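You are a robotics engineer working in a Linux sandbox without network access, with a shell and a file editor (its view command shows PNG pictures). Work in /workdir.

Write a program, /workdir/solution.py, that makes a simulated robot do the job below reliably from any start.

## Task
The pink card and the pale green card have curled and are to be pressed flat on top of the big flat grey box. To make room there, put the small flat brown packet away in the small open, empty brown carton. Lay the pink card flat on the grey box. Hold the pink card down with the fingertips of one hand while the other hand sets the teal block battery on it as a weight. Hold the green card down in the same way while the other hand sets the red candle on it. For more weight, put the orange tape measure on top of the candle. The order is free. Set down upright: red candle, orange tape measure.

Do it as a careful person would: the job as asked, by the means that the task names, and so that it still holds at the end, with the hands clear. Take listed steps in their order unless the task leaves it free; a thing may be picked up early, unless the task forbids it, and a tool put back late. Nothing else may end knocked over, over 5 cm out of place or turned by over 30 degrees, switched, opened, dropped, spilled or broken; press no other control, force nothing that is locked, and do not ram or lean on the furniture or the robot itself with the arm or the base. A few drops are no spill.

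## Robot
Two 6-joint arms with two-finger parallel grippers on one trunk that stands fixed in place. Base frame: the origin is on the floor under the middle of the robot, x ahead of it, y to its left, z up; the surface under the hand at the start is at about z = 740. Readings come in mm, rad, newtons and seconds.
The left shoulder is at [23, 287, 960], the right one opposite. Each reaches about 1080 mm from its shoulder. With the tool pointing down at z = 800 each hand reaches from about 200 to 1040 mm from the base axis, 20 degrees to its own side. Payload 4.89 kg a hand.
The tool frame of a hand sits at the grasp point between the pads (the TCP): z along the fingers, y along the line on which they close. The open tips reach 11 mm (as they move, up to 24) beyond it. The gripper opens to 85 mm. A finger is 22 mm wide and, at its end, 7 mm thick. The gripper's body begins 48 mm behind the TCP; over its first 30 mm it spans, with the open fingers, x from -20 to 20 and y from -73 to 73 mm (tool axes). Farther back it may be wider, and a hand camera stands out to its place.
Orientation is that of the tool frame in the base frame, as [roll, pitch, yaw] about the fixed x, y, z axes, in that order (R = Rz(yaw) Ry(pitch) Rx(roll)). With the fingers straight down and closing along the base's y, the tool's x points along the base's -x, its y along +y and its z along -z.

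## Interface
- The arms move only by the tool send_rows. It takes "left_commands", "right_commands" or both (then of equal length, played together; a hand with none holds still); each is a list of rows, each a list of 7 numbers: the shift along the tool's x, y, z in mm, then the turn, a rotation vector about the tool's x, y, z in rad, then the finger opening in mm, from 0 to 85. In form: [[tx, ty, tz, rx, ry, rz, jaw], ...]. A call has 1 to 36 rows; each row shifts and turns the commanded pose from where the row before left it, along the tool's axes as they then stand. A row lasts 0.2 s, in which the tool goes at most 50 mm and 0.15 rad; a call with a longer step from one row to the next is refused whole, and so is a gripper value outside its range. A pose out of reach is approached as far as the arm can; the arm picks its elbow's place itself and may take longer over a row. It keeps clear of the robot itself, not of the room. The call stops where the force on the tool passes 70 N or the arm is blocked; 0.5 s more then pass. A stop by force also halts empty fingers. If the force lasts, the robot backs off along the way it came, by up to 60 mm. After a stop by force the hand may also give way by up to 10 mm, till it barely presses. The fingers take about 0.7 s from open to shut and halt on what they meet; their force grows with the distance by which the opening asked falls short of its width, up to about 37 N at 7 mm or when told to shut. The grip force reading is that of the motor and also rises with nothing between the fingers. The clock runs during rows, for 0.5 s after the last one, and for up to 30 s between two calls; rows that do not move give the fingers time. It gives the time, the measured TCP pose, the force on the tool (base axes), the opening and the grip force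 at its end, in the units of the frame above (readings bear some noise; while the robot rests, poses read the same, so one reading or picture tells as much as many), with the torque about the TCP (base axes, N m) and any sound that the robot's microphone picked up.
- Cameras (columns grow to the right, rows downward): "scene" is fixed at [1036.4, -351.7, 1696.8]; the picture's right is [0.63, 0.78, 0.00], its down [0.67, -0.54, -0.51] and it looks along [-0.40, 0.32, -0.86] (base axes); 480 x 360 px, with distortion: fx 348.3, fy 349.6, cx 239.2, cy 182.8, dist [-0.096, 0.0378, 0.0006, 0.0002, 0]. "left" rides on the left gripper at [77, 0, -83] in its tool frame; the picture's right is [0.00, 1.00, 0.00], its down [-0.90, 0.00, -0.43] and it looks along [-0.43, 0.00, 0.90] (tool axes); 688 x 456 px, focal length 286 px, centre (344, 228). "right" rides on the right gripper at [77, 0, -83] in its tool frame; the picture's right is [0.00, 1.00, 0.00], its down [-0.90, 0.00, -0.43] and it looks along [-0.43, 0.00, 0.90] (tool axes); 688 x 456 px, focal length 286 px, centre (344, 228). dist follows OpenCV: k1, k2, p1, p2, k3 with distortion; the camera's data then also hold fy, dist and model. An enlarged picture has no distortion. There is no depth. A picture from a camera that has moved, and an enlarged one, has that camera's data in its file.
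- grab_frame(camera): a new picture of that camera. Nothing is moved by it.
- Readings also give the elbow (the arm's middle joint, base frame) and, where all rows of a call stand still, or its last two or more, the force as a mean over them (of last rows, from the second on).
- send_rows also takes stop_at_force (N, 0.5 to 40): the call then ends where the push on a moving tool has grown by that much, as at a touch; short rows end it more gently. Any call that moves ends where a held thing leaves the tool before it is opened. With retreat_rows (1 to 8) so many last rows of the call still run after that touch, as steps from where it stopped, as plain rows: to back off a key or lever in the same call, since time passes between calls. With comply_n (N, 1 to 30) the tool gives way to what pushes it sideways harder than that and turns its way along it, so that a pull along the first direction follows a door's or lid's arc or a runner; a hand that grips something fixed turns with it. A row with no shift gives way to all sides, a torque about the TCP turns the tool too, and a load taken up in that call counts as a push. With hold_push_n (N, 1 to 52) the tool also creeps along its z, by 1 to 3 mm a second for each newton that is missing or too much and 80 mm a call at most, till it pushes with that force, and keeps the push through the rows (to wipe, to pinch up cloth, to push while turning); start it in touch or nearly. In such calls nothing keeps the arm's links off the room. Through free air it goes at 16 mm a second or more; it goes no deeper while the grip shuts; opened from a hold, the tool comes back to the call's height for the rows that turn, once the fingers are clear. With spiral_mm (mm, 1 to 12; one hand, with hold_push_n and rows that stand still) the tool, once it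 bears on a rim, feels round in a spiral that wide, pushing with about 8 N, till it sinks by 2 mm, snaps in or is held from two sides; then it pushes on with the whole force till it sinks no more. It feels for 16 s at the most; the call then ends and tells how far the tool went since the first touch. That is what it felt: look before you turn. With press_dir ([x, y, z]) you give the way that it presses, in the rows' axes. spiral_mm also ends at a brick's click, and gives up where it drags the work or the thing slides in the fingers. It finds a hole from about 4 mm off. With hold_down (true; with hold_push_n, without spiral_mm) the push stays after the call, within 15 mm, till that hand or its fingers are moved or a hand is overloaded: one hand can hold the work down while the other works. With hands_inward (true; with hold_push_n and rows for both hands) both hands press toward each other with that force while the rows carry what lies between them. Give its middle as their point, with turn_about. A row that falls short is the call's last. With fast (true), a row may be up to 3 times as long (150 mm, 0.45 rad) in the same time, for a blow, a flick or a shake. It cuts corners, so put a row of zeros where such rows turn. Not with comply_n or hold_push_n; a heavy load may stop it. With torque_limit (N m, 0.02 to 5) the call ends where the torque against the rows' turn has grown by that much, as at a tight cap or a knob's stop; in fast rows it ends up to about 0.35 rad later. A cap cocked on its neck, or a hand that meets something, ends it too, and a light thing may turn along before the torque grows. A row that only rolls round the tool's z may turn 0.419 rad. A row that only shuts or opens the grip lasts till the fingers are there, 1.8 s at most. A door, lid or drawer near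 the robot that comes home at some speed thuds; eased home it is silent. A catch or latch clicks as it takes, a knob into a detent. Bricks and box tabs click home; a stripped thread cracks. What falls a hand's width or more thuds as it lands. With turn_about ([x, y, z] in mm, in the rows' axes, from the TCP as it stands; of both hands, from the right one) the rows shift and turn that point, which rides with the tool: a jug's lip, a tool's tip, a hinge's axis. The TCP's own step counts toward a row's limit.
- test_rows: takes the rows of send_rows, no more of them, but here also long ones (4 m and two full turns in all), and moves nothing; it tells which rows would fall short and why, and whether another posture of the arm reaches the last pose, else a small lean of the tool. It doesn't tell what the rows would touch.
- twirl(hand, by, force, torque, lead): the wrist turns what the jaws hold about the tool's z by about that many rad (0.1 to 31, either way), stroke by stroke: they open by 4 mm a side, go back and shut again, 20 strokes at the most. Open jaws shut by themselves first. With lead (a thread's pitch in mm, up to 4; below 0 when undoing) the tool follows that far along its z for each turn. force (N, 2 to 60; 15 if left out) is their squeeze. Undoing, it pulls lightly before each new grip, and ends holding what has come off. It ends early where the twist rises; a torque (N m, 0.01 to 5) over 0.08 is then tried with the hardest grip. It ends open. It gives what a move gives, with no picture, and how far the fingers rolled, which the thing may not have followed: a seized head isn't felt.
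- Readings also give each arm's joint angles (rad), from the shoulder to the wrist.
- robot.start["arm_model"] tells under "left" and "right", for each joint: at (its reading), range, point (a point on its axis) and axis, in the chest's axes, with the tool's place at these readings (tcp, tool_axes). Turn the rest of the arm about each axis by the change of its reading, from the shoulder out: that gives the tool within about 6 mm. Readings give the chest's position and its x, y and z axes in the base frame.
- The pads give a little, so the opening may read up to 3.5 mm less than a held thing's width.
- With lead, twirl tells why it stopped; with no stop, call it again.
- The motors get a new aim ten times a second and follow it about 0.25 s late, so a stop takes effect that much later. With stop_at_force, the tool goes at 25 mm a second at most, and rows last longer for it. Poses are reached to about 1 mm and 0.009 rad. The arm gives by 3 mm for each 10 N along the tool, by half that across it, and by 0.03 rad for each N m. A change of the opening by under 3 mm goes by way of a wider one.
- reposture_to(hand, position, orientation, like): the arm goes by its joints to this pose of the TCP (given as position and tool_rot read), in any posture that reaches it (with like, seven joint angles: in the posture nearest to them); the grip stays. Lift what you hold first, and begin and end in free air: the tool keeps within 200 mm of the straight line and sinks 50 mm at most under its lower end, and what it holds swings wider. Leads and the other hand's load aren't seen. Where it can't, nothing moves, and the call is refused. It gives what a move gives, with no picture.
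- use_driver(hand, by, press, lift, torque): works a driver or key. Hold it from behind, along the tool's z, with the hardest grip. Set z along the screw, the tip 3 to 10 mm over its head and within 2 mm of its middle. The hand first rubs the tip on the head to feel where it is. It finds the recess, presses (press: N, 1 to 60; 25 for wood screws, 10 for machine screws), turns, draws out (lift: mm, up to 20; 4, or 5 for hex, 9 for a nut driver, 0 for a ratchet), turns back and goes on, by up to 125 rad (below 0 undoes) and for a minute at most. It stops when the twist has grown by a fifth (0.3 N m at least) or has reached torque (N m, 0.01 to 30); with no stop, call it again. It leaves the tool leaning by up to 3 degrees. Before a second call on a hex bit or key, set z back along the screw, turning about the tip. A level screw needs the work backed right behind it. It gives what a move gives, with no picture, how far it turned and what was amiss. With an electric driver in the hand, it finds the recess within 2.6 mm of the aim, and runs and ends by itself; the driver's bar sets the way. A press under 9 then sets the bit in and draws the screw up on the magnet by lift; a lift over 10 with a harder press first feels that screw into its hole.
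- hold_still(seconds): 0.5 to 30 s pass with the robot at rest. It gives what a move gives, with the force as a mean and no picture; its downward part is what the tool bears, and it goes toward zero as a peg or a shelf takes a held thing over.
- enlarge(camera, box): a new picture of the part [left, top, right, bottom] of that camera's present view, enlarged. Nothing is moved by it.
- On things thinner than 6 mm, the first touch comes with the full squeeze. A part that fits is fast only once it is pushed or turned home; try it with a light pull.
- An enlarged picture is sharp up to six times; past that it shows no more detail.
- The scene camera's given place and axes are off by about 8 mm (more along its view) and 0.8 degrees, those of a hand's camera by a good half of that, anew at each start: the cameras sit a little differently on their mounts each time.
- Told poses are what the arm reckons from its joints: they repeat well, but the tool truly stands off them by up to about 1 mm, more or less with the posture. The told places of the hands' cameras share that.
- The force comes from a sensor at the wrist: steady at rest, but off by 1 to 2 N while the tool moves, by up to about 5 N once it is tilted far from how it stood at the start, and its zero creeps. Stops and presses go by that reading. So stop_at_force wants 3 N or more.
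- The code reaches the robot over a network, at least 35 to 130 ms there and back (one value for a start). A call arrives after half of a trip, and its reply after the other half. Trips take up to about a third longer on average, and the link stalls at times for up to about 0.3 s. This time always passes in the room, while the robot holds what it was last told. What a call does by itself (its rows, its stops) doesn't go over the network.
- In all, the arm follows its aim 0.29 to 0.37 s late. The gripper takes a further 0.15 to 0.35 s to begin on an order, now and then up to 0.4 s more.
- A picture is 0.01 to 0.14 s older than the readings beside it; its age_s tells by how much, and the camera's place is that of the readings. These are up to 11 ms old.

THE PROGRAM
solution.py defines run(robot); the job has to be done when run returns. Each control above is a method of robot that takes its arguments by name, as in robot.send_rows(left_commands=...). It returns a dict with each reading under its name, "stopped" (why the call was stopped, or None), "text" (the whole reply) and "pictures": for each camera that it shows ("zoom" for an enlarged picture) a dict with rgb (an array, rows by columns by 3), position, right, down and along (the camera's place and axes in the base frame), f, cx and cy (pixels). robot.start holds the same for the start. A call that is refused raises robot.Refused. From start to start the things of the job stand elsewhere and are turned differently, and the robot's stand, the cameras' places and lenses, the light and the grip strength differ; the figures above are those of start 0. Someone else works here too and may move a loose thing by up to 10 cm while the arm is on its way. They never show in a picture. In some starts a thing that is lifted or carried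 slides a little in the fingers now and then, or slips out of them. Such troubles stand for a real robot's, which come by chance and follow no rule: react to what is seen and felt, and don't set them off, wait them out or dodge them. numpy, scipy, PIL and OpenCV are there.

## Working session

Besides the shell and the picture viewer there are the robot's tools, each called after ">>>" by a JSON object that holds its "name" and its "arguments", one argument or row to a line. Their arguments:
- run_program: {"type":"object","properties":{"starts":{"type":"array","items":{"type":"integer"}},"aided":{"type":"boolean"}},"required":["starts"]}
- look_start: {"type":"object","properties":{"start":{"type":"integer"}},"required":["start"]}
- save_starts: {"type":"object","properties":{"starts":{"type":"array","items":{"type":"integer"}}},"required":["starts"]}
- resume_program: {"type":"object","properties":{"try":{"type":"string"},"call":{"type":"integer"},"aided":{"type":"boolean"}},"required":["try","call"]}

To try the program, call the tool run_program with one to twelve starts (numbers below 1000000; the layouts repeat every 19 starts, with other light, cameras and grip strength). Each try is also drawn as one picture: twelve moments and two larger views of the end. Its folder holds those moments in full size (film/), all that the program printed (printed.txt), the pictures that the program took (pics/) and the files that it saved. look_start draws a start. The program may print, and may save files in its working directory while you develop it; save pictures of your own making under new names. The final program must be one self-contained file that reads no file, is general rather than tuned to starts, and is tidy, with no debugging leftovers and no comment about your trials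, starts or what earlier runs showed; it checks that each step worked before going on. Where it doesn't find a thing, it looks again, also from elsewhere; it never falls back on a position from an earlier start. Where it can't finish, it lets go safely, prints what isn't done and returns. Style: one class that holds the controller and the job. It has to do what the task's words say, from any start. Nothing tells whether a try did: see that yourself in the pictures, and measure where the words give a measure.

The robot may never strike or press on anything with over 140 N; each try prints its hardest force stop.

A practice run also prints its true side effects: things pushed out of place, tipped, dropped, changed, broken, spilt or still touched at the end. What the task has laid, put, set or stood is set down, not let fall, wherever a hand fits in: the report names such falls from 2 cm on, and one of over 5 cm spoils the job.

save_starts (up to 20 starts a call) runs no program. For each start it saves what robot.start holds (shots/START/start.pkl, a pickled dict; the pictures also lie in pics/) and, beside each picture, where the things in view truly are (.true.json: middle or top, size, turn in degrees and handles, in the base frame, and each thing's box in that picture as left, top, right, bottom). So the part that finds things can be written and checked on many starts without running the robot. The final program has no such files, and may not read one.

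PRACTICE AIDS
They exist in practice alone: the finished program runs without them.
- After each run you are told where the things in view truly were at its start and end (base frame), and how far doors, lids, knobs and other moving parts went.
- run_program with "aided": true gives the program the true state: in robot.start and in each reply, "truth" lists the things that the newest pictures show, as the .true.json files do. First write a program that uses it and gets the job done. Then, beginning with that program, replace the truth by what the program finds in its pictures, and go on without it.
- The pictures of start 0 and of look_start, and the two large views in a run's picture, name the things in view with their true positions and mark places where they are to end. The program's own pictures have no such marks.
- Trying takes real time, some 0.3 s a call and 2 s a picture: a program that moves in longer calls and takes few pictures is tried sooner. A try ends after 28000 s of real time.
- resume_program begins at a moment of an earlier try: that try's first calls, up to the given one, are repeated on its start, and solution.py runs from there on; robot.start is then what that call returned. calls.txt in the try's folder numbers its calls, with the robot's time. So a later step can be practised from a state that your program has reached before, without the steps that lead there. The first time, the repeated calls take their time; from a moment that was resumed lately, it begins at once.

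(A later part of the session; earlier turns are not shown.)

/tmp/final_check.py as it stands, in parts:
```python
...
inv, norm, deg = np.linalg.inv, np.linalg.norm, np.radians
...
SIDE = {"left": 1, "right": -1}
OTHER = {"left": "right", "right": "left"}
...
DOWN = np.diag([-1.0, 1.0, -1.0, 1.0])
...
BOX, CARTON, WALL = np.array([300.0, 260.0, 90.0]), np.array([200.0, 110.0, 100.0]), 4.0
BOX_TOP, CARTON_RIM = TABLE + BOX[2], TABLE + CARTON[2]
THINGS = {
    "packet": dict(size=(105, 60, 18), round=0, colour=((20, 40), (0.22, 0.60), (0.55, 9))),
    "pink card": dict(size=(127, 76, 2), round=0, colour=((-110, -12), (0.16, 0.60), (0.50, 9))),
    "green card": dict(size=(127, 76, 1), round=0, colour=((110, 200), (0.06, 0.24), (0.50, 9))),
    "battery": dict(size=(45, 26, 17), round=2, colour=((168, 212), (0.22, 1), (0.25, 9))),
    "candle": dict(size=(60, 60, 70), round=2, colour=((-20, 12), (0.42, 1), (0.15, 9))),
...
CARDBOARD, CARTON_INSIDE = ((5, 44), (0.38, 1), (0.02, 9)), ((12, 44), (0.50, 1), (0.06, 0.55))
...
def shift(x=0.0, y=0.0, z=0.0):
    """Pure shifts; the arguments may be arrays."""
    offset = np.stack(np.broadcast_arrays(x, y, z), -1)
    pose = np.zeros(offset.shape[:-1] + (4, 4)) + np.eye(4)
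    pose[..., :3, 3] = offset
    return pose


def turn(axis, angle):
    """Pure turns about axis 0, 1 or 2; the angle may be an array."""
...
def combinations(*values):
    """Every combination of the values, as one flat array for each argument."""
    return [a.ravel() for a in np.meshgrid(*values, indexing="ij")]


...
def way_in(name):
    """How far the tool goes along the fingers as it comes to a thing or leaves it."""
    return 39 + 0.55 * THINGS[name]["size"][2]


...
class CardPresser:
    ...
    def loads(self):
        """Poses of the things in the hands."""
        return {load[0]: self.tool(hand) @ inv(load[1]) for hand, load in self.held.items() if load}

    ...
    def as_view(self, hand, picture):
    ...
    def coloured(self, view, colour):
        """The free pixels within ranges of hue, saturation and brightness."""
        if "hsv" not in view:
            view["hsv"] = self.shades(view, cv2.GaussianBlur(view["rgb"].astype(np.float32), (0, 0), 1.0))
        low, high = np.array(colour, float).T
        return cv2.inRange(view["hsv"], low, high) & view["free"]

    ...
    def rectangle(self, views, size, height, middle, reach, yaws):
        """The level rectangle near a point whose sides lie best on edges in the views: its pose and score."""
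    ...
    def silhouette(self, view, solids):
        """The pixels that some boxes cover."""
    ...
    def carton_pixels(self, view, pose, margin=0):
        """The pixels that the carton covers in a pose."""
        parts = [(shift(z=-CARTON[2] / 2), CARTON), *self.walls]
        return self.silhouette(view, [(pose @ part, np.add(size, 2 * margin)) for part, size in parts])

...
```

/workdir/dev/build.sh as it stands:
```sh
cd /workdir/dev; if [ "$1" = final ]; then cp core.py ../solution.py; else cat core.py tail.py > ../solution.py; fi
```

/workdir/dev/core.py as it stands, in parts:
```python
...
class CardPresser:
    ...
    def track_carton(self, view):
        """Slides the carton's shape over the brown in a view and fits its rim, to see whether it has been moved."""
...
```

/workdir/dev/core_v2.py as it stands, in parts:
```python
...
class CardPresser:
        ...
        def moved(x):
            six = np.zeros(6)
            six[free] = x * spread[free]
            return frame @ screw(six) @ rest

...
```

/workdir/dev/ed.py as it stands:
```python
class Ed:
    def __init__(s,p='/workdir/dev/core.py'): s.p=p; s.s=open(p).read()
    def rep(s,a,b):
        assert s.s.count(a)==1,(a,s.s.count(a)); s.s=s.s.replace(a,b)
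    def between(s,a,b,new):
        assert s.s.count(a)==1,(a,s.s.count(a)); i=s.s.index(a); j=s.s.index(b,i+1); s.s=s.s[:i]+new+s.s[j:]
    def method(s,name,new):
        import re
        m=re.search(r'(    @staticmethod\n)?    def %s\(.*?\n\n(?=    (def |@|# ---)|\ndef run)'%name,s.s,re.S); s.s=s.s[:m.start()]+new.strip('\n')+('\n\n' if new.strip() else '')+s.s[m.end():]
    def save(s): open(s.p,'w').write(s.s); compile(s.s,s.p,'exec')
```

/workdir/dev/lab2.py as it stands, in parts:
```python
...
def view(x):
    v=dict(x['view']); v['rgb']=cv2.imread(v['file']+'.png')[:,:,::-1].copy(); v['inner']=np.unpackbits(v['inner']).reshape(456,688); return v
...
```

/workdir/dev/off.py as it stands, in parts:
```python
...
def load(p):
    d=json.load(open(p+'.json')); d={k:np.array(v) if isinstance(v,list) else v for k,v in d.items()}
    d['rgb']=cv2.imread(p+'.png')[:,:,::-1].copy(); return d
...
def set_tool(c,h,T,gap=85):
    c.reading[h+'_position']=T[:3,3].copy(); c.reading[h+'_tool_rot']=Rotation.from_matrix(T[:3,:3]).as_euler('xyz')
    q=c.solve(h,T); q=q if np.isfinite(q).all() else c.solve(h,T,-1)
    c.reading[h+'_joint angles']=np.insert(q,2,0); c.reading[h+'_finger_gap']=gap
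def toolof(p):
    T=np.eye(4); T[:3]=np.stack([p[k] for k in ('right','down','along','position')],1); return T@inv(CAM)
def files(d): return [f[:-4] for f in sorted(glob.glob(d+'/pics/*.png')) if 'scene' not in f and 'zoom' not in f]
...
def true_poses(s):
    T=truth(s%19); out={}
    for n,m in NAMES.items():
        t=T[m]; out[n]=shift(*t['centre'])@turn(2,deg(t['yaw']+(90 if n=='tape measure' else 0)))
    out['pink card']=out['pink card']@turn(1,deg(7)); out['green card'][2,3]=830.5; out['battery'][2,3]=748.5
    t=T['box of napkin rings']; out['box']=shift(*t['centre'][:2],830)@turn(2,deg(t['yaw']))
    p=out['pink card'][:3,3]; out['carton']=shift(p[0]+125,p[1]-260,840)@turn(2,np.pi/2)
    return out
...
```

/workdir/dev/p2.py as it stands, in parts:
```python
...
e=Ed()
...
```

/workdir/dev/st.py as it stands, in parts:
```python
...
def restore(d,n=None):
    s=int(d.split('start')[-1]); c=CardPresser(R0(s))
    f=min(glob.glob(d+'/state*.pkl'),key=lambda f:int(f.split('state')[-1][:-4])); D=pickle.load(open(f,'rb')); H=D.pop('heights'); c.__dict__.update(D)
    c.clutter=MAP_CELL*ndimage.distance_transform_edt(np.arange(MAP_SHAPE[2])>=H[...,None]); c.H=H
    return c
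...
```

View /tmp/k.png

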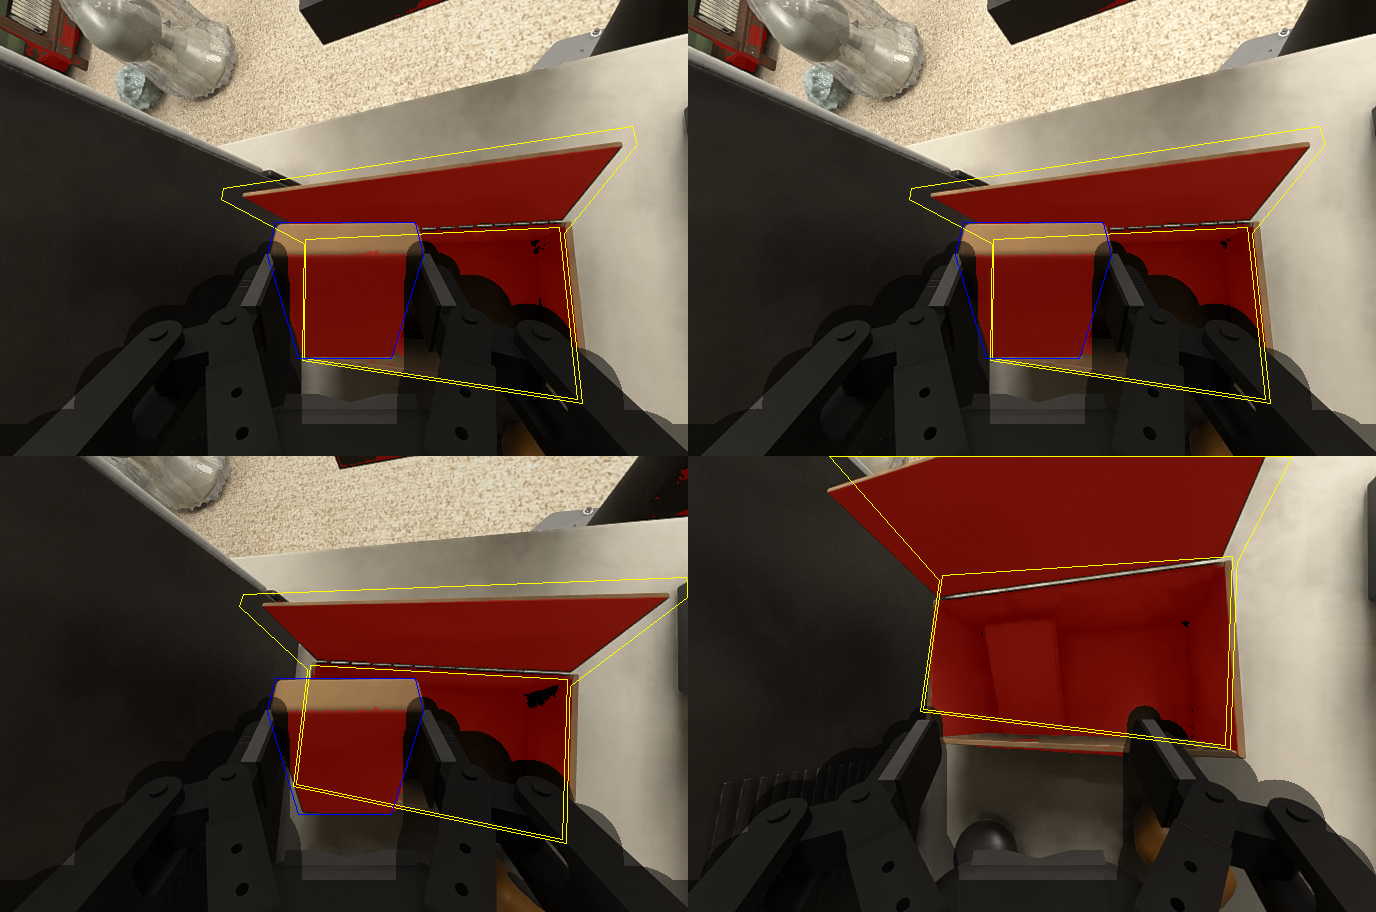

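```bash
cd /workdir && cat > dev/c9.py <<'E'
from st import *
import re
yw=lambda P:np.degrees(np.arctan2(P[1,0],P[0,0]))
cases=[]
for d in sorted(sum([glob.glob('../runs/%s_*'%n) for n in ('011','013','017','019','020','023')],[])):
    if not glob.glob(d+'/state*.pkl'): continue
    s=int(d.split('start')[-1]); c=restore(d); C=c.carton.copy(); F=[]
    if 'packet' not in c.at: continue
    fs=files(d)
    for k,f in enumerate(fs[24:40],24):
        T=toolof(load(f))
        if norm(T[:2,3]-C[:2,3])<70 and T[2,3]<1000 and T[2,3]>930:
            h=f.split('_')[-1]
            g=[x for x in fs[24:k] if x.endswith(h) and norm(toolof(load(x))[:2,3]-c.at['packet'][:2,3])<110 and toolof(load(x))[2,3]<950]
            if g: cases.append((d,f,h,inv(c.at['packet'])@toolof(load(g[-1]))@shift(z=way_in('packet')),true_poses(s)['carton']))
            break
pickle.dump(cases,open('/tmp/c9.pkl','wb')); print(len(cases))
E
cat > dev/c10.py <<'E'
from st import *
yw=lambda P:np.degrees(np.arctan2(P[1,0],P[0,0]))
def both(self,view,mask):
    def cover(pose): return brown[self.carton_pixels(view, pose)].sum()
    brown = self.coloured(view, CARDBOARD) - 0.5 * view["free"]
    hid=self.silhouette(view,[(p,THINGS[n]['size']) for n,p in self.loads().items()]); brown[hid]=0
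    pose = max(self.carton @ shift(*combinations(*[np.arange(-100, 101, 20)] * 2)), key=cover)
    for step in (12, 12, 12, 8, 8, 4, 4, 2, 2):
        x, y, yaw = combinations(*[(0, -step, step)] * 3)
        pose = max(pose @ shift(x, y) @ turn(2, yaw / 120), key=cover)
    yaws = np.arctan2(pose[1, 0], pose[0, 0]) + deg(np.arange(-6, 7))
    r1=self.rectangle([view], CARTON - WALL, CARTON_RIM, pose[:3, 3], 12, yaws)
    hid=self.silhouette(view,[(p,np.add(THINGS[n]['size'],6)) for n,p in self.loads().items()])
    r2=self.rectangle([dict(view,inner=view['inner']*~hid)], CARTON - WALL, CARTON_RIM, pose[:3, 3], 12, yaws)
    return pose,r1,r2,cover(pose)/max(cover(self.carton),1)
rng=np.random.default_rng(0); R=[]
cases=pickle.load(open('/tmp/c9.pkl','rb'))
for d,f,h,g,TC in cases:
    c=restore(d); C=c.carton.copy(); p=load(f); T=toolof(p)
    set_tool(c,h,T,60); set_tool(c,OTHER[h],shift(400,-SIDE[h]*600,1300)@DOWN); c.held={'left':None,'right':None}; c.held[h]=('packet',g)
    v=c.as_view(h,p); e=lambda P:'%3d %3d y%3d'%(*(P-C)[:2,3].round(),round((yw(P)-yw(C)+90)%180-90))
    a,r1,r2,gain=both(c,v,0); gs=[]
    for r in (15,25,40):
        an=rng.uniform(0,6.3); c.carton=shift(r*np.cos(an),r*np.sin(an))@C; gs.append(both(c,v,0)[3])
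    R.append((C,a,r1,r2,gain,gs))
    print(d[8:].ljust(13),'true',e(TC),'| cover',e(a),'| rim',e(r1[0]),'%.2f'%r1[1],'| masked',e(r2[0]),'%.2f'%r2[1],'| gain %.2f'%gain,np.array(gs),flush=True)
pickle.dump(R,open('/tmp/c10.pkl','wb'))
E
cd dev && python c9.py && python c10.py
```

```text
65
011_start58   true  -2   4 y  0 | cover   2 -12 y -2 | rim   2  -2 y  0 0.73 | masked   2   0 y  0 0.43 | gain 1.06 [   1.72    8.12 5078.5 ]
011_start59   true   0   2 y  0 | cover   0  -4 y  0 | rim   0  -2 y  0 0.81 | masked   0  -2 y  0 0.79 | gain 1.03 [1.4  1.53 3.09]
011_start61   true   4   2 y  0 | cover   2  -2 y -1 | rim   4   2 y  0 0.83 | masked   4   2 y  0 0.80 | gain 1.02 [1.25 1.57 1.69]
011_start62   true  -4   2 y  0 | cover  -4  -2 y -1 | rim  -6   4 y  0 0.77 | masked  -4  -2 y  0 0.74 | gain 1.01 [1.06 1.28 1.21]
011_start64   true  -2   4 y  0 | cover  -2   2 y  0 | rim  -4   4 y  0 0.79 | masked  -2   0 y  0 0.77 | gain 1.03 [1.37 1.85 2.36]
011_start65   true   0   2 y  0 | cover  -2   2 y -1 | rim  -2   2 y  0 0.91 | masked  -2   2 y  0 0.88 | gain 1.01 [1.22 1.54 1.75]
011_start66   true  -2   2 y  0 | cover  -2  -2 y  0 | rim  -4   2 y  0 0.84 | masked  -4   2 y  0 0.81 | gain 1.02 [1.13 1.29 1.25]
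011_start68   true  -2   4 y  0 | cover  -4   0 y -1 | rim  -2   0 y  0 0.77 | masked  -2   0 y  0 0.74 | gain 1.01 [1.11 1.4  1.94]
011_start69   true  -2   2 y  0 | cover  -2  -2 y  0 | rim  -2  -4 y  0 0.80 | masked  -2  -2 y  0 0.75 | gain 1.01 [1.17 1.34 1.25]
011_start71   true   4   0 y  0 | cover -10  -2 y -2 | rim   0   2 y  0 0.87 | masked   0   2 y  0 0.85 | gain 1.03 [1.11 1.53 2.17]
011_start73   true  -2   2 y  0 | cover   6   0 y  0 | rim   0   5 y  4 0.72 | masked   4   0 y  0 0.71 | gain 1.14 [   2.17 7278.   7160.  ]
013_start76   true  -2   2 y  0 | cover  -6  -2 y  0 | rim  -4   0 y  0 0.79 | masked  -2   2 y  0 0.75 | gain 1.02 [1.14 1.16 1.41]
013_start79   true   0   2 y  0 | cover   0   0 y  0 | rim  -2   2 y  0 0.81 | masked  -2   0 y  0 0.79 | gain 1.00 [1.14 1.3  1.34]
013_start81   true  -4   4 y  0 | cover  -2   0 y  0 | rim  -4  -2 y  0 0.80 | masked  -2  -2 y  0 0.76 | gain 1.01 [1.14 1.37 1.58]
013_start84   true  -2   2 y  0 | cover  -4   2 y  0 | rim  -2   2 y  0 0.91 | masked  -2   2 y  0 0.88 | gain 1.03 [1.13 1.39 1.89]
013_start86   true  -2   2 y  0 | cover   0  -2 y  1 | rim   0   0 y  1 0.81 | masked   0   0 y  1 0.77 | gain 1.01 [1.14 1.33 2.01]
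013_start87   true  -2   2 y  0 | cover  -4   0 y  1 | rim  -4   2 y  0 0.84 | masked  -6   2 y  0 0.71 | gain 1.01 [1.1  1.22 1.71]
013_start91   true  -2   0 y  0 | cover   4  -4 y  0 | rim  -4   2 y  0 0.69 | masked  -4   2 y  0 0.58 | gain 1.15 [    1.55     2.02 16139.  ]
013_start92   true  -2   2 y  0 | cover   4  -2 y  1 | rim  -6  -4 y  0 0.72 | masked  -6   4 y  1 0.54 | gain 1.12 [    1.95     3.31 16297.5 ]
013_start93   true  -2   0 y  0 | cover   0  -4 y  2 | rim  -4   0 y  0 0.79 | masked  -2  -4 y  0 0.77 | gain 1.03 [1.1  1.37 1.44]
013_start94   true  -2   0 y  0 | cover  -2  -4 y  1 | rim  -4   0 y  0 0.82 | masked  -4  -6 y  0 0.78 | gain 1.04 [1.2  1.45 1.73]
017_start100  true  -2   4 y  0 | cover   2  -4 y  0 | rim  -6  -4 y -1 0.67 | masked  12   1 y  6 0.45 | gain 1.10 [ 1.92 13.55  8.32]
017_start103  true   0   2 y  0 | cover   6   0 y  0 | rim  -6   0 y  0 0.74 | masked   0  -2 y -2 0.60 | gain 1.45 [   1.35 4256.5  4269.5 ]
017_start104  true  -2   2 y  0 | cover   6   0 y  0 | rim  -6   0 y  0 0.76 | masked   2   0 y  0 0.75 | gain 1.26 [   1.98 6580.   6503.5 ]
017_start106  true  -4   0 y  0 | cover   4   0 y  0 | rim   2   0 y -2 0.69 | masked  -1   7 y  5 0.48 | gain 1.12 [    3.21     5.3  12220.  ]
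017_start107  true  -2   2 y  0 | cover   5  -6 y  0 | rim  -5  -4 y -3 0.59 | masked   8   2 y  5 0.45 | gain 1.16 [    3.28     5.15 12363.  ]
017_start109  true   2   2 y  0 | cover  -8   0 y -1 | rim   2   2 y  0 0.90 | masked   2   2 y  0 0.88 | gain 1.00 [1.09 1.26 2.03]
017_start111  true   6   4 y  0 | cover   6  -9 y  0 | rim   6   3 y  0 0.61 | masked   6   3 y  2 0.43 | gain 1.37 [6706.5 6867.     3.8]
017_start113  true  -2   2 y  0 | cover   2  -4 y -1 | rim  -8  -1 y -3 0.59 | masked   7   3 y  5 0.46 | gain 1.10 [2.7  1.67 3.89]
017_start96   true   0  -2 y  0 | cover   6  -7 y  0 | rim  -6  -6 y -3 0.59 | masked   1   1 y  5 0.47 | gain 1.34 [ 1.66 41.2   3.89]
017_start99   true   4   4 y  0 | cover   4  -4 y  0 | rim  -4   4 y -2 0.61 | masked   8   2 y  0 0.54 | gain 1.10 [   2.04    9.3  9700.  ]
019_start114  true  -4   2 y  0 | cover   6  -6 y  1 | rim   0 -16 y -2 0.67 | masked   7   0 y  7 0.43 | gain 1.19 [ 1.31  6.31 30.78]
019_start115  true   4   2 y  0 | cover   2  -8 y  0 | rim  -8 -13 y  6 0.62 | masked   8  -4 y -1 0.49 | gain 1.05 [2.57 2.78 3.1 ]
019_start117  true   0  -2 y  0 | cover  -2  -2 y  0 | rim  -4   0 y  0 0.91 | masked  -4   0 y  0 0.88 | gain 1.02 [1.29 1.33 3.87]
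019_start118  true   4   4 y  0 | cover   2   0 y  1 | rim  -2   6 y  0 0.62 | masked  -8   5 y  5 0.51 | gain 1.04 [   1.26    5.23 6299.5 ]
019_start119  true  -2   2 y  0 | cover   4 -10 y  0 | rim  -4  -2 y -2 0.68 | masked   9   0 y  6 0.44 | gain 1.11 [    2.17 12019.5    195.57]
019_start120  true  -2   0 y  0 | cover   5  -4 y  0 | rim  -7  -4 y  0 0.63 | masked  -2   1 y  5 0.50 | gain 1.23 [    2.59     1.66 10165.5 ]
019_start122  true  -2  -2 y  0 | cover  -8  -2 y -2 | rim  -2  -2 y  0 0.91 | masked  -2  -2 y  0 0.89 | gain 1.03 [1.14 1.46 1.37]
019_start124  true  -4   2 y  0 | cover  -6  -2 y  0 | rim  -6  -2 y  0 0.88 | masked  -6  -2 y  0 0.78 | gain 1.08 [1.28 1.22 1.55]
019_start125  true  -2   0 y  0 | cover   4  -8 y  0 | rim  -6  -3 y -3 0.63 | masked  -1   2 y  6 0.46 | gain 1.18 [    3.04     2.1  10677.5 ]
019_start128  true   6   2 y  0 | cover   4  -4 y  1 | rim  -6   0 y -3 0.68 | masked  -8  -3 y -5 0.51 | gain 1.20 [   2.82 4938.      6.27]
019_start130  true   4   4 y  0 | cover   5 -12 y  0 | rim   0  -2 y -2 0.54 | masked   5   0 y  0 0.44 | gain 1.26 [6442.  6574.5 6451. ]
019_start131  true   0   2 y  0 | cover   2  -4 y  0 | rim  -8   2 y -1 0.58 | masked  -1   4 y  5 0.48 | gain 1.08 [    1.77     2.35 11379.5 ]
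020_start135  true  -2   4 y  0 | cover  -8   2 y -3 | rim  -4   6 y  0 0.89 | masked  -4   6 y  0 0.87 | gain 1.09 [1.19 1.59 2.39]
020_start138  true  -2   2 y  0 | cover   0  -2 y  1 | rim  -2   4 y  1 0.69 | masked  -2   4 y  0 0.58 | gain 1.10 [   1.21    2.44 8255.5 ]
020_start140  true   0   4 y  0 | cover   0  -2 y  1 | rim   0   2 y  0 0.83 | masked   0   2 y  0 0.83 | gain 1.01 [1.16 1.29 1.45]
020_start141  true   0   2 y  0 | cover -10   0 y -1 | rim   0   2 y  0 0.91 | masked   0   2 y  0 0.89 | gain 1.02 [1.15 1.36 1.64]
020_start142  true  -2   2 y  0 | cover   8  -3 y  1 | rim  -2  -2 y -5 0.63 | masked   0   5 y  4 0.48 | gain 1.29 [   4.78    1.75 9862.5 ]
020_start144  true   0   2 y  0 | cover   4  -6 y -1 | rim  -2  -2 y  0 0.65 | masked   1   2 y  5 0.44 | gain 1.21 [    5.22     4.14 11635.  ]
020_start145  true  -2   2 y  0 | cover   4  -6 y  0 | rim  -6   0 y -3 0.61 | masked   0  -1 y  5 0.49 | gain 1.18 [    1.13 11435.5      6.85]
020_start146  true  -2   2 y  0 | cover   6  -1 y  0 | rim   2   3 y  0 0.73 | masked  -1   5 y  2 0.63 | gain 1.21 [   2.76 6576.   6563.  ]
020_start147  true   6   0 y  0 | cover  -6   0 y -1 | rim   4   2 y  0 0.90 | masked   4   2 y  0 0.88 | gain 1.01 [1.15 1.57 1.85]
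020_start148  true  -2   4 y  0 | cover  -2   0 y  1 | rim   2   4 y  0 0.64 | masked   0   4 y  0 0.51 | gain 1.02 [   2.2  6708.5    20.67]
020_start149  true  -2   2 y  0 | cover   6 -13 y  0 | rim   0  -3 y -1 0.57 | masked   1  -3 y  5 0.39 | gain 1.45 [   4.48 7050.5  7064.5 ]
020_start151  true   4   4 y  0 | cover   6  -1 y  1 | rim   2   5 y  0 0.67 | masked   4   3 y  5 0.50 | gain 1.21 [6.16 4.32 2.17]
023_start152  true  -4   2 y  0 | cover   6  -5 y  0 | rim   2   1 y  0 0.54 | masked  -1   4 y  6 0.46 | gain 1.20 [ 2.81  5.06 18.98]
023_start153  true   2   0 y  0 | cover   4  -4 y  0 | rim  -2   2 y  0 0.62 | masked   4   0 y  5 0.51 | gain 1.24 [    1.52 11091.   11048.5 ]
023_start154  true   0   2 y  0 | cover   0   0 y  0 | rim  -2   4 y  0 0.82 | masked  -2   4 y  0 0.67 | gain 1.00 [1.06 1.36 1.9 ]
023_start155  true  -2  -2 y  0 | cover  -4  -4 y -1 | rim  -4   0 y  0 0.90 | masked  -4   0 y  0 0.87 | gain 1.05 [1.28 1.62 2.26]
023_start156  true  -2   4 y  0 | cover   6  -6 y  1 | rim  13   1 y  7 0.66 | masked  13   3 y  7 0.49 | gain 1.13 [1.75 3.55 2.52]
023_start157  true  -2   2 y  0 | cover   6  -7 y -1 | rim  -4  -1 y  0 0.63 | masked   0   3 y  5 0.49 | gain 1.27 [    1.13     6.5  11215.  ]
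023_start158  true   0   2 y  0 | cover   5  -2 y  0 | rim  -1  -4 y  0 0.66 | masked   2   2 y  6 0.45 | gain 1.12 [    1.71     1.99 12631.  ]
023_start159  true  -2   2 y  0 | cover   2  -8 y -1 | rim  -7  -2 y -3 0.65 | masked  -5  -2 y -2 0.59 | gain 1.09 [2.04 1.88 9.33]
023_start160  true  -2   2 y  0 | cover -12   4 y  0 | rim  -2   2 y  0 0.91 | masked  -2   2 y  0 0.89 | gain 1.05 [1.1  1.53 1.47]
023_start163  true   0   2 y  0 | cover   4   0 y  0 | rim   2  -2 y  0 0.69 | masked   8   2 y  5 0.43 | gain 1.08 [ 2.95  4.91 11.22]
```

```bash
cd /workdir/dev && python - <<'E'
from ed import Ed
e=Ed()
e.rep('''        """Slides the carton's shape over the brown in a view and fits its rim, to see whether it has been moved."""''',
'''        """Slides the carton's shape over the brown in a view and fits its rim; it has been moved if both say so."""''')
e.rep('''        pose = rim if score > 0.55 else pose
        if norm(pose[:3, 3] - self.carton[:3, 3]) > 15:
            self.carton = pose
''','''        found = rim if score > 0.55 else pose
        if all(norm(guess[:3, 3] - self.carton[:3, 3]) > 15 for guess in (pose, found)):
            self.carton = found
''')
e.save()
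E
diff core.py core_v12.py; cat > c11.py <<'E'
from st import *
yw=lambda P:np.degrees(np.arctan2(P[1,0],P[0,0]))
rng=np.random.default_rng(0); E={r:[] for r in (0,20,30,60,95)}
for d,f,h,g,TC in pickle.load(open('/tmp/c9.pkl','rb')):
    c=restore(d); C=c.carton.copy(); p=load(f); T=toolof(p)
    set_tool(c,h,T,60); set_tool(c,OTHER[h],shift(400,-SIDE[h]*600,1300)@DOWN); c.held={'left':None,'right':None}; c.held[h]=('packet',g)
    v=c.as_view(h,p)
    for r in E:
        an=rng.uniform(0,6.3); c.carton=shift(r*np.cos(an),r*np.sin(an))@C; c.track_carton(v); E[r].append(norm((c.carton-TC)[:2,3]))
for r,e in E.items(): print(r,np.percentile(e,[50,75,90,100]))
E
python c11.py; cp core.py core_v13.py; bash build.sh final; awk 'length>120' ../solution.py | wc -l
```

```text
1179c1179
<         """Slides the carton's shape over the brown in a view and fits its rim; it has been moved if both say so."""
---
>         """Slides the carton's shape over the brown in a view and fits its rim, to see whether it has been moved."""
1192,1194c1192,1194
<         found = rim if score > 0.55 else pose
<         if all(norm(guess[:3, 3] - self.carton[:3, 3]) > 15 for guess in (pose, found)):
<             self.carton = found
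---
>         pose = rim if score > 0.55 else pose
>         if norm(pose[:3, 3] - self.carton[:3, 3]) > 15:
>             self.carton = pose
0 [2.83 4.47 5.66 7.21]
20 [ 4.17 15.53 20.66 24.44]
30 [ 4.38  5.86  7.6  34.81]
60 [ 3.95  6.1   8.81 19.05]
95 [ 3.96  5.48  6.91 11.97]
0
```

>>> {"name": "run_program", "arguments": {
  "starts": [176,177,178,179,180,181,182,183,184,185,186,187]
}}

```text
start 176: the program ran to its end; ended at 421 s after 187 calls; force stops 0; side effects: none; picture: runs/025_start176/film.png
truly, at the start (base frame, mm): flat packet middle [836.0, -5.0, 839.0], turned 177.0 degrees; small brown carton inside top [660.0, -360.0, 744.0], turned 0.0 degrees; index card middle [535.0, -100.0, 852.0], turned 0.0 degrees; box of napkin rings middle [833.0, -65.0, 785.0], turned -93.0 degrees; teal nine volt battery middle [522.0, 442.0, 748.0], turned -169.0 degrees; green index card middle [760.0, -124.0, 830.0], turned 177.0 degrees; red pillar candle middle [645.0, 254.0, 775.0], turned -129.0 degrees; orange tape measure middle [780.0, -284.0, 774.0], turned -173.0 degrees; small brown carton left flap middle [596.0, -360.0, 885.0], turned to 100.1 degrees (shut 0.0, open 150.0); small white box front flap middle [450.0, 209.0, 864.0], turned to 92.0 degrees (shut 0.0, open 150.0); recipe tin lid middle [545.0, -100.0, 843.0], turned to -0.0 degrees (shut 0.0, open 100.0); sewing machine hand wheel middle [715.0, 391.0, 980.0], turned to -0.0 degrees (shut 0.0, open 360.0); sewing machine winder spindle middle [690.0, 454.0, 1046.0], turned to -0.0 degrees (shut 0.0, open 360.0); sewing machine bobbin winder middle [690.0, 462.0, 1043.0], slid to 0.0 (shut 0.0, open 12.0); sewing machine stitch dial middle [637.0,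 473.0, 980.0], turned to 0.0 degrees (shut 0.0, open 144.0); recipe tin middle [550.0, -100.0, 790.0], turned -90.0 degrees
truly, at the end (base frame, mm): flat packet middle [660.0, -392.0, 775.0], turned -180.0 degrees; small brown carton inside top [660.0, -360.0, 744.0], turned 0.0 degrees; index card middle [817.0, -6.0, 831.0], turned 11.0 degrees; box of napkin rings middle [833.0, -65.0, 785.0], turned -93.0 degrees; teal nine volt battery middle [803.0, -7.0, 841.0], turned 146.0 degrees; green index card middle [760.0, -124.0, 830.0], turned 177.0 degrees; red pillar candle middle [751.0, -123.0, 866.0], turned 138.0 degrees; orange tape measure middle [750.0, -123.0, 935.0], turned 162.0 degrees; sewing machine winder spindle middle [690.0, 454.0, 1046.0], turned to -0.0 degrees (shut 0.0, open 360.0); sewing machine bobbin winder middle [690.0, 462.0, 1043.0], slid to 0.0 (shut 0.0, open 12.0); computer tower disc tray middle [576.0, -615.0, 1064.0], slid to 0.0 (shut 0.0, open 140.0); sewing machine stitch dial middle [637.0, 473.0, 980.0], turned to 0.0 degrees (shut 0.0, open 144.0); sewing machine hand wheel middle [715.0, 391.0, 980.0], turned to -0.0 degrees (shut 0.0, open 360.0); computer tower power button middle [517.0, -616.0, 920.0], slid to -0.0 (shut 0.0, open 3.0); sewing machine start and stop button middle [644.0, 476.0, 875.0], slid to -0.0 (shut 0.0, open 3.0); sewing machine reverse button middle [647.0, 431.0, 875.0], slid to -0.0 (shut 0.0, open 3.0)
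truly, parts that move: small brown carton left flap turns from 0 (shut) to 150 (open) degrees: 100.1 at the start, 100.1 to 100.1 on the way, 100.1 at the end; small white box front flap turns from 0 (shut) to 150 (open) degrees: 92 at the start, 92 to 92 on the way, 92 at the end; recipe tin lid turns from 0 (shut) to 100 (open) degrees: -0 at the start, -0 to -0 on the way, -0 at the end; sewing machine hand wheel turns from 0 (shut) to 360 (open) degrees: -0 at the start, -0 to -0 on the way, -0 at the end; sewing machine winder spindle turns from 0 (shut) to 360 (open) degrees: -0 at the start, -0 to -0 on the way, -0 at the end; sewing machine bobbin winder slides from 0 (shut) to 12 (open) mm: 0 at the start, 0 to 0 on the way, 0 at the end; sewing machine stitch dial turns from 0 (shut) to 144 (open) degrees: 0 at the start, 0 to 0 on the way, 0 at the end; sewing machine reverse button slides from 0 (shut) to 3 (open) mm: -0 at the start, -0 to -0 on the way, -0 at the end
the tape measure slipped out of the fingers
The job is done.

start 177: the program ran to its end; ended at 331 s after 159 calls; force stops 0; side effects: none; picture: runs/025_start177/film.png
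truly, at the start (base frame, mm): flat packet middle [721.0, 143.0, 839.0], turned 176.0 degrees; small brown carton inside top [560.0, -310.0, 744.0], turned 0.0 degrees; index card middle [435.0, -50.0, 852.0], turned 0.0 degrees; box of napkin rings middle [717.0, 83.0, 785.0], turned -94.0 degrees; teal nine volt battery middle [414.0, 420.0, 748.0], turned 14.0 degrees; green index card middle [643.0, 25.0, 830.0], turned 176.0 degrees; red pillar candle middle [513.0, 352.0, 775.0], turned 138.0 degrees; orange tape measure middle [651.0, -157.0, 774.0], turned -2.0 degrees; sewing machine hand wheel middle [615.0, 441.0, 980.0], turned to -0.0 degrees (shut 0.0, open 360.0); sewing machine winder spindle middle [590.0, 504.0, 1046.0], turned to -0.0 degrees (shut 0.0, open 360.0); sewing machine bobbin winder middle [590.0, 512.0, 1043.0], slid to 0.0 (shut 0.0, open 12.0); sewing machine stitch dial middle [537.0, 523.0, 980.0], turned to 0.0 degrees (shut 0.0, open 144.0); small brown carton left flap middle [496.0, -310.0, 885.0], turned to 100.1 degrees (shut 0.0, open 150.0); sewing machine reverse button middle [547.0, 481.0, 875.0], slid to -0.0 (shut 0.0, open 3.0); sewing machine start and stop button middle [544.0, 526.0, 875.0], slid to -0.0 (shut 0.0, open 3.0); sewing machine power switch middle [572.0, 445.0, 825.0], slid to 0.0 (shut 0.0, open 14.0)
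truly, at the end (base frame, mm): flat packet middle [560.0, -341.0, 775.0], turned 180.0 degrees; small brown carton inside top [560.0, -310.0, 744.0], turned 0.0 degrees; index card middle [729.0, 144.0, 831.0], turned 26.0 degrees; box of napkin rings middle [717.0, 83.0, 785.0], turned -94.0 degrees; teal nine volt battery middle [739.0, 147.0, 841.0], turned -64.0 degrees; green index card middle [644.0, 26.0, 830.0], turned 177.0 degrees; red pillar candle middle [631.0, 24.0, 866.0], turned 121.0 degrees; orange tape measure middle [632.0, 25.0, 935.0], turned 11.0 degrees; computer tower disc tray middle [476.0, -565.0, 1064.0], slid to 0.0 (shut 0.0, open 140.0); sewing machine winder spindle middle [590.0, 504.0, 1046.0], turned to -0.0 degrees (shut 0.0, open 360.0); sewing machine bobbin winder middle [590.0, 512.0, 1043.0], slid to 0.0 (shut 0.0, open 12.0); computer tower eject button middle [419.0, -621.0, 1042.0], slid to -0.0 (shut 0.0, open 3.0); sewing machine stitch dial middle [537.0, 523.0, 980.0], turned to 0.0 degrees (shut 0.0, open 144.0); sewing machine hand wheel middle [615.0, 441.0, 980.0], turned to -0.0 degrees (shut 0.0, open 360.0); computer tower power button middle [417.0, -566.0, 920.0], slid to -0.0 (shut 0.0, open 3.0); sewing machine start and stop button middle [544.0, 526.0, 875.0], slid to -0.0 (shut 0.0, open 3.0)
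truly, parts that move: sewing machine hand wheel turns from 0 (shut) to 360 (open) degrees: -0 at the start, -0 to -0 on the way, -0 at the end; sewing machine winder spindle turns from 0 (shut) to 360 (open) degrees: -0 at the start, -0 to -0 on the way, -0 at the end; sewing machine bobbin winder slides from 0 (shut) to 12 (open) mm: 0 at the start, 0 to 0 on the way, 0 at the end; sewing machine stitch dial turns from 0 (shut) to 144 (open) degrees: 0 at the start, 0 to 0 on the way, 0 at the end; small brown carton left flap turns from 0 (shut) to 150 (open) degrees: 100.1 at the start, 100.1 to 100.1 on the way, 100.1 at the end; sewing machine reverse button slides from 0 (shut) to 3 (open) mm: -0 at the start, -0 to -0 on the way, -0 at the end; sewing machine start and stop button slides from 0 (shut) to 3 (open) mm: -0 at the start, -0 to -0 on the way, -0 at the end; sewing machine power switch slides from 0 (shut) to 14 (open) mm: 0 at the start, 0 to 0 on the way, 0 at the end
The job is done.

start 178: the program ran to its end; ended at 330 s after 161 calls; force stops 0; side effects: none; picture: runs/025_start178/film.png
truly, at the start (base frame, mm): flat packet middle [755.0, 44.0, 839.0], turned 80.0 degrees; small brown carton inside top [560.0, -360.0, 744.0], turned 0.0 degrees; index card middle [435.0, -100.0, 852.0], turned 0.0 degrees; box of napkin rings middle [696.0, 55.0, 785.0], turned 170.0 degrees; teal nine volt battery middle [420.0, 360.0, 748.0], turned -90.0 degrees; green index card middle [647.0, 135.0, 830.0], turned 80.0 degrees; red pillar candle middle [573.0, 273.0, 775.0], turned 67.0 degrees; orange tape measure middle [782.0, -153.0, 774.0], turned -173.0 degrees; sewing machine hand wheel middle [615.0, 391.0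, 980.0], turned to -0.0 degrees (shut 0.0, open 360.0); sewing machine winder spindle middle [590.0, 454.0, 1046.0], turned to -0.0 degrees (shut 0.0, open 360.0); sewing machine bobbin winder middle [590.0, 462.0, 1043.0], slid to 0.0 (shut 0.0, open 12.0); sewing machine stitch dial middle [537.0, 473.0, 980.0], turned to 0.0 degrees (shut 0.0, open 144.0); recipe tin lid middle [445.0, -100.0, 843.0], turned to -0.0 degrees (shut 0.0, open 100.0); sewing machine reverse button middle [547.0, 431.0, 875.0], slid to -0.0 (shut 0.0, open 3.0); small brown carton left flap middle [496.0, -360.0, 885.0], turned to 100.1 degrees (shut 0.0, open 150.0); small white box front flap middle [350.0, 209.0, 864.0], turned to 92.0 degrees (shut 0.0, open 150.0)
truly, at the end (base frame, mm): flat packet middle [560.0, -405.0, 775.0], turned 0.0 degrees; small brown carton inside top [560.0, -360.0, 744.0], turned 0.0 degrees; index card middle [728.0, 20.0, 831.0], turned 19.0 degrees; box of napkin rings middle [696.0, 55.0, 785.0], turned 170.0 degrees; teal nine volt battery middle [738.0, 25.0, 841.0], turned -161.0 degrees; green index card middle [648.0, 136.0, 830.0], turned 80.0 degrees; red pillar candle middle [649.0, 148.0, 866.0], turned 55.0 degrees; orange tape measure middle [650.0, 147.0, 935.0], turned -147.0 degrees; sewing machine winder spindle middle [590.0, 454.0, 1046.0], turned to -0.0 degrees (shut 0.0, open 360.0); sewing machine bobbin winder middle [590.0, 462.0, 1043.0], slid to 0.0 (shut 0.0, open 12.0); sewing machine hand wheel middle [615.0, 391.0, 980.0], turned to -0.0 degrees (shut 0.0, open 360.0); small brown carton left flap middle [495.0, -360.0, 885.0], turned to 100.1 degrees (shut 0.0, open 150.0); computer tower middle [627.0, -612.0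, 928.0], turned -89.0 degrees; sewing machine middle [594.0, 596.0, 908.0], turned -86.0 degrees; sewing machine power switch middle [572.0, 395.0, 825.0], slid to 0.0 (shut 0.0, open 14.0)
truly, parts that move: sewing machine hand wheel turns from 0 (shut) to 360 (open) degrees: -0 at the start, -0 to -0 on the way, -0 at the end; sewing machine winder spindle turns from 0 (shut) to 360 (open) degrees: -0 at the start, -0 to -0 on the way, -0 at the end; sewing machine bobbin winder slides from 0 (shut) to 12 (open) mm: 0 at the start, 0 to 0 on the way, 0 at the end; sewing machine stitch dial turns from 0 (shut) to 144 (open) degrees: 0 at the start, 0 to 0 on the way, 0 at the end; recipe tin lid turns from 0 (shut) to 100 (open) degrees: -0 at the start, -0 to -0 on the way, -0 at the end; sewing machine reverse button slides from 0 (shut) to 3 (open) mm: -0 at the start, -0 to -0 on the way, -0 at the end; small brown carton left flap turns from 0 (shut) to 150 (open) degrees: 100.1 at the start, 100.1 to 100.1 on the way, 100.1 at the end; small white box front flap turns from 0 (shut) to 150 (open) degrees: 92 at the start, 92 to 92 on the way, 92 at the end
The job is done.

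start 179: the program ran to its end; ended at 395 s after 191 calls; force stops 0; side effects: none; picture: runs/025_start179/film.png
truly, at the start (base frame, mm): flat packet middle [643.0, 370.0, 839.0], turned -79.0 degrees; index card middle [435.0, 300.0, 852.0], turned 0.0 degrees; box of napkin rings middle [702.0, 382.0, 785.0], turned 11.0 degrees; teal nine volt battery middle [420.0, 760.0, 748.0], turned -90.0 degrees; green index card middle [776.0, 325.0, 830.0], turned -79.0 degrees; red pillar candle middle [753.0, 811.0, 775.0], turned -63.0 degrees; orange tape measure middle [713.0, 152.0, 774.0], turned 11.0 degrees; small brown carton left flap middle [496.0, 40.0, 885.0], turned to 100.1 degrees (shut 0.0, open 150.0); small white box front flap middle [350.0, 609.0, 864.0], turned to 92.0 degrees (shut 0.0, open 150.0); computer tower disc tray middle [476.0, -215.0, 1064.0], slid to 0.0 (shut 0.0, open 140.0); sewing machine hand wheel middle [615.0, 791.0, 980.0], turned to -0.0 degrees (shut 0.0, open 360.0); computer tower power button middle [417.0, -216.0, 920.0], slid to -0.0 (shut 0.0, open 3.0); sewing machine winder spindle middle [590.0, 854.0, 1046.0], turned to -0.0 degrees (shut 0.0, open 360.0); recipe tin lid middle [445.0, 300.0, 843.0], turned to -0.0 degrees (shut 0.0, open 100.0); sewing machine bobbin winder middle [590.0, 862.0, 1043.0], slid to 0.0 (shut 0.0, open 12.0); small white box middle [395.0, 615.0, 782.0], turned -82.0 degrees
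truly, at the end (base frame, mm): flat packet middle [546.0, 35.0, 792.0], turned -180.0 degrees; index card middle [643.0, 364.0, 831.0], turned -16.0 degrees; box of napkin rings middle [702.0, 382.0, 785.0], turned 11.0 degrees; teal nine volt battery middle [653.0, 359.0, 841.0], turned 164.0 degrees; green index card middle [776.0, 326.0, 830.0], turned -79.0 degrees; red pillar candle middle [772.0, 335.0, 866.0], turned 168.0 degrees; orange tape measure middle [772.0, 336.0, 935.0], turned 25.0 degrees; small white box front flap middle [350.0, 609.0, 864.0], turned to 92.0 degrees (shut 0.0, open 150.0); sewing machine hand wheel middle [615.0, 791.0, 980.0], turned to -0.0 degrees (shut 0.0, open 360.0); computer tower middle [627.0, -212.0, 928.0], turned -89.0 degrees
truly, parts that move: small brown carton left flap turns from 0 (shut) to 150 (open) degrees: 100.1 at the start, 100.1 to 100.1 on the way, 100.1 at the end; small white box front flap turns from 0 (shut) to 150 (open) degrees: 92 at the start, 92 to 92 on the way, 92 at the end; computer tower disc tray slides from 0 (shut) to 140 (open) mm: 0 at the start, 0 to 0 on the way, 0 at the end; sewing machine hand wheel turns from 0 (shut) to 360 (open) degrees: -0 at the start, -0 to -0 on the way, -0 at the end; computer tower power button slides from 0 (shut) to 3 (open) mm: -0 at the start, -0 to -0 on the way, -0 at the end; sewing machine winder spindle turns from 0 (shut) to 360 (open) degrees: -0 at the start, -0 to -0 on the way, -0 at the end; recipe tin lid turns from 0 (shut) to 100 (open) degrees: -0 at the start, -0 to -0 on the way, -0 at the end; sewing machine bobbin winder slides from 0 (shut) to 12 (open) mm: 0 at the start, 0 to 0 on the way, 0 at the end
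the packet was not gripped (stopped in row 10 (left hand): the force on the tool changed by as much as was asked; the commanded pose now lies on the row's line, as far along as the tool got)
the candle slipped out of the fingers
The job is done.

start 180: the program ran to its end; ended at 340 s after 188 calls; force stops 0; side effects: none; picture: runs/025_start180/film.png
truly, at the start (base frame, mm): flat packet middle [693.0, 26.0, 839.0], turned -90.0 degrees; small brown carton inside top [610.0, -410.0, 744.0], turned 0.0 degrees; index card middle [485.0, -150.0, 852.0], turned 0.0 degrees; box of napkin rings middle [753.0, 25.0, 785.0], turned -1.0 degrees; teal nine volt battery middle [470.0, 310.0, 748.0], turned -90.0 degrees; green index card middle [814.0, -46.0, 830.0], turned -90.0 degrees; red pillar candle middle [530.0, 45.0, 775.0], turned 2.0 degrees; orange tape measure middle [822.0, -297.0, 774.0], turned 72.0 degrees; small brown carton left flap middle [546.0, -410.0, 885.0], turned to 100.1 degrees (shut 0.0, open 150.0); sewing machine hand wheel middle [665.0, 341.0, 980.0], turned to -0.0 degrees (shut 0.0, open 360.0); sewing machine winder spindle middle [640.0, 404.0, 1046.0], turned to -0.0 degrees (shut 0.0, open 360.0); computer tower middle [677.0, -662.0, 928.0], turned -89.0 degrees; small brown carton middle [610.0, -410.0, 790.0], turned 0.0 degrees; sewing machine bobbin winder middle [640.0, 412.0, 1043.0], slid to 0.0 (shut 0.0, open 12.0); small white box front flap middle [400.0, 159.0, 864.0], turned to 92.0 degrees (shut 0.0, open 150.0); sewing machine stitch dial middle [587.0, 423.0, 980.0], turned to 0.0 degrees (shut 0.0, open 144.0)
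truly, at the end (base frame, mm): flat packet middle [599.0, -476.0, 790.0], turned 180.0 degrees; small brown carton inside top [609.0, -410.0, 744.0], turned 0.0 degrees; index card middle [688.0, 29.0, 831.0], turned 40.0 degrees; box of napkin rings middle [753.0, 25.0, 785.0], turned 0.0 degrees; teal nine volt battery middle [697.0, 38.0, 841.0], turned -125.0 degrees; green index card middle [815.0, -46.0, 830.0], turned -90.0 degrees; red pillar candle middle [814.0, -32.0, 866.0], turned 137.0 degrees; orange tape measure middle [814.0, -32.0, 935.0], turned 90.0 degrees; sewing machine winder spindle middle [640.0, 404.0, 1046.0], turned to -0.0 degrees (shut 0.0, open 360.0); sewing machine bobbin winder middle [640.0, 412.0, 1043.0], slid to 0.0 (shut 0.0, open 12.0); computer tower disc tray middle [526.0, -665.0, 1064.0], slid to 0.0 (shut 0.0, open 140.0); computer tower eject button middle [469.0, -721.0, 1042.0], slid to -0.0 (shut 0.0, open 3.0); sewing machine hand wheel middle [665.0, 341.0, 980.0], turned to -0.0 degrees (shut 0.0, open 360.0); small brown carton left flap middle [545.0, -410.0, 885.0], turned to 100.1 degrees (shut 0.0, open 150.0); computer tower power button middle [467.0, -666.0, 920.0], slid to -0.0 (shut 0.0, open 3.0); sewing machine middle [644.0, 546.0, 908.0], turned -86.0 degrees
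truly, parts that move: small brown carton left flap turns from 0 (shut) to 150 (open) degrees: 100.1 at the start, 100.1 to 100.1 on the way, 100.1 at the end; sewing machine hand wheel turns from 0 (shut) to 360 (open) degrees: -0 at the start, -0 to -0 on the way, -0 at the end; sewing machine winder spindle turns from 0 (shut) to 360 (open) degrees: -0 at the start, -0 to -0 on the way, -0 at the end; sewing machine bobbin winder slides from 0 (shut) to 12 (open) mm: 0 at the start, 0 to 0 on the way, 0 at the end; small white box front flap turns from 0 (shut) to 150 (open) degrees: 92 at the start, 92 to 92 on the way, 92 at the end; sewing machine stitch dial turns from 0 (shut) to 144 (open) degrees: 0 at the start, 0 to 0 on the way, 0 at the end; sewing machine reverse button slides from 0 (shut) to 3 (open) mm: -0 at the start, -0 to -0 on the way, -0 at the end; computer tower disc tray slides from 0 (shut) to 140 (open) mm: 0 at the start, 0 to 0 on the way, 0 at the end
the packet slipped out of the fingers
the packet cannot be found
The job is done.

start 181: the program ran to its end; ended at 330 s after 153 calls; force stops 0; side effects: none; picture: runs/025_start181/film.png
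truly, at the start (base frame, mm): flat packet middle [690.0, 36.0, 839.0], turned -77.0 degrees; small brown carton inside top [610.0, -260.0, 744.0], turned 0.0 degrees; index card middle [485.0, 0.0, 852.0], turned 0.0 degrees; box of napkin rings middle [748.0, 49.0, 785.0], turned 13.0 degrees; teal nine volt battery middle [470.0, 460.0, 748.0], turned -90.0 degrees; green index card middle [824.0, -5.0, 830.0], turned -77.0 degrees; red pillar candle middle [842.0, 314.0, 775.0], turned 41.0 degrees; orange tape measure middle [853.0, -175.0, 774.0], turned 159.0 degrees; sewing machine hand wheel middle [665.0, 491.0, 980.0], turned to -0.0 degrees (shut 0.0, open 360.0); sewing machine winder spindle middle [640.0, 554.0, 1046.0], turned to -0.0 degrees (shut 0.0, open 360.0); small brown carton left flap middle [546.0, -260.0, 885.0], turned to 100.1 degrees (shut 0.0, open 150.0); sewing machine bobbin winder middle [640.0, 562.0, 1043.0], slid to 0.0 (shut 0.0, open 12.0); sewing machine stitch dial middle [587.0, 573.0, 980.0], turned to 0.0 degrees (shut 0.0, open 144.0); sewing machine reverse button middle [597.0, 531.0, 875.0], slid to -0.0 (shut 0.0, open 3.0); recipe tin lid middle [495.0, 0.0, 843.0], turned to -0.0 degrees (shut 0.0, open 100.0); small white box front flap middle [400.0, 309.0, 864.0], turned to 92.0 degrees (shut 0.0, open 150.0)
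truly, at the end (base frame, mm): flat packet middle [610.0, -286.0, 775.0], turned 180.0 degrees; small brown carton inside top [610.0, -260.0, 744.0], turned 0.0 degrees; index card middle [687.0, 91.0, 831.0], turned 14.0 degrees; box of napkin rings middle [748.0, 49.0, 785.0], turned 13.0 degrees; teal nine volt battery middle [697.0, 96.0, 841.0], turned -136.0 degrees; green index card middle [824.0, -5.0, 830.0], turned -77.0 degrees; red pillar candle middle [821.0, 6.0, 866.0], turned -142.0 degrees; orange tape measure middle [821.0, 6.0, 935.0], turned 179.0 degrees; computer tower disc tray middle [526.0, -515.0, 1064.0], slid to 0.0 (shut 0.0, open 140.0); computer tower eject button middle [469.0, -571.0, 1042.0], slid to -0.0 (shut 0.0, open 3.0); sewing machine winder spindle middle [640.0, 554.0, 1046.0], turned to -0.0 degrees (shut 0.0, open 360.0); sewing machine bobbin winder middle [640.0, 562.0, 1043.0], slid to 0.0 (shut 0.0, open 12.0); sewing machine hand wheel middle [665.0, 491.0, 980.0], turned to -0.0 degrees (shut 0.0, open 360.0); computer tower power button middle [467.0, -516.0, 920.0], slid to -0.0 (shut 0.0, open 3.0); small white box front flap middle [400.0, 309.0, 864.0], turned to 92.0 degrees (shut 0.0, open 150.0)
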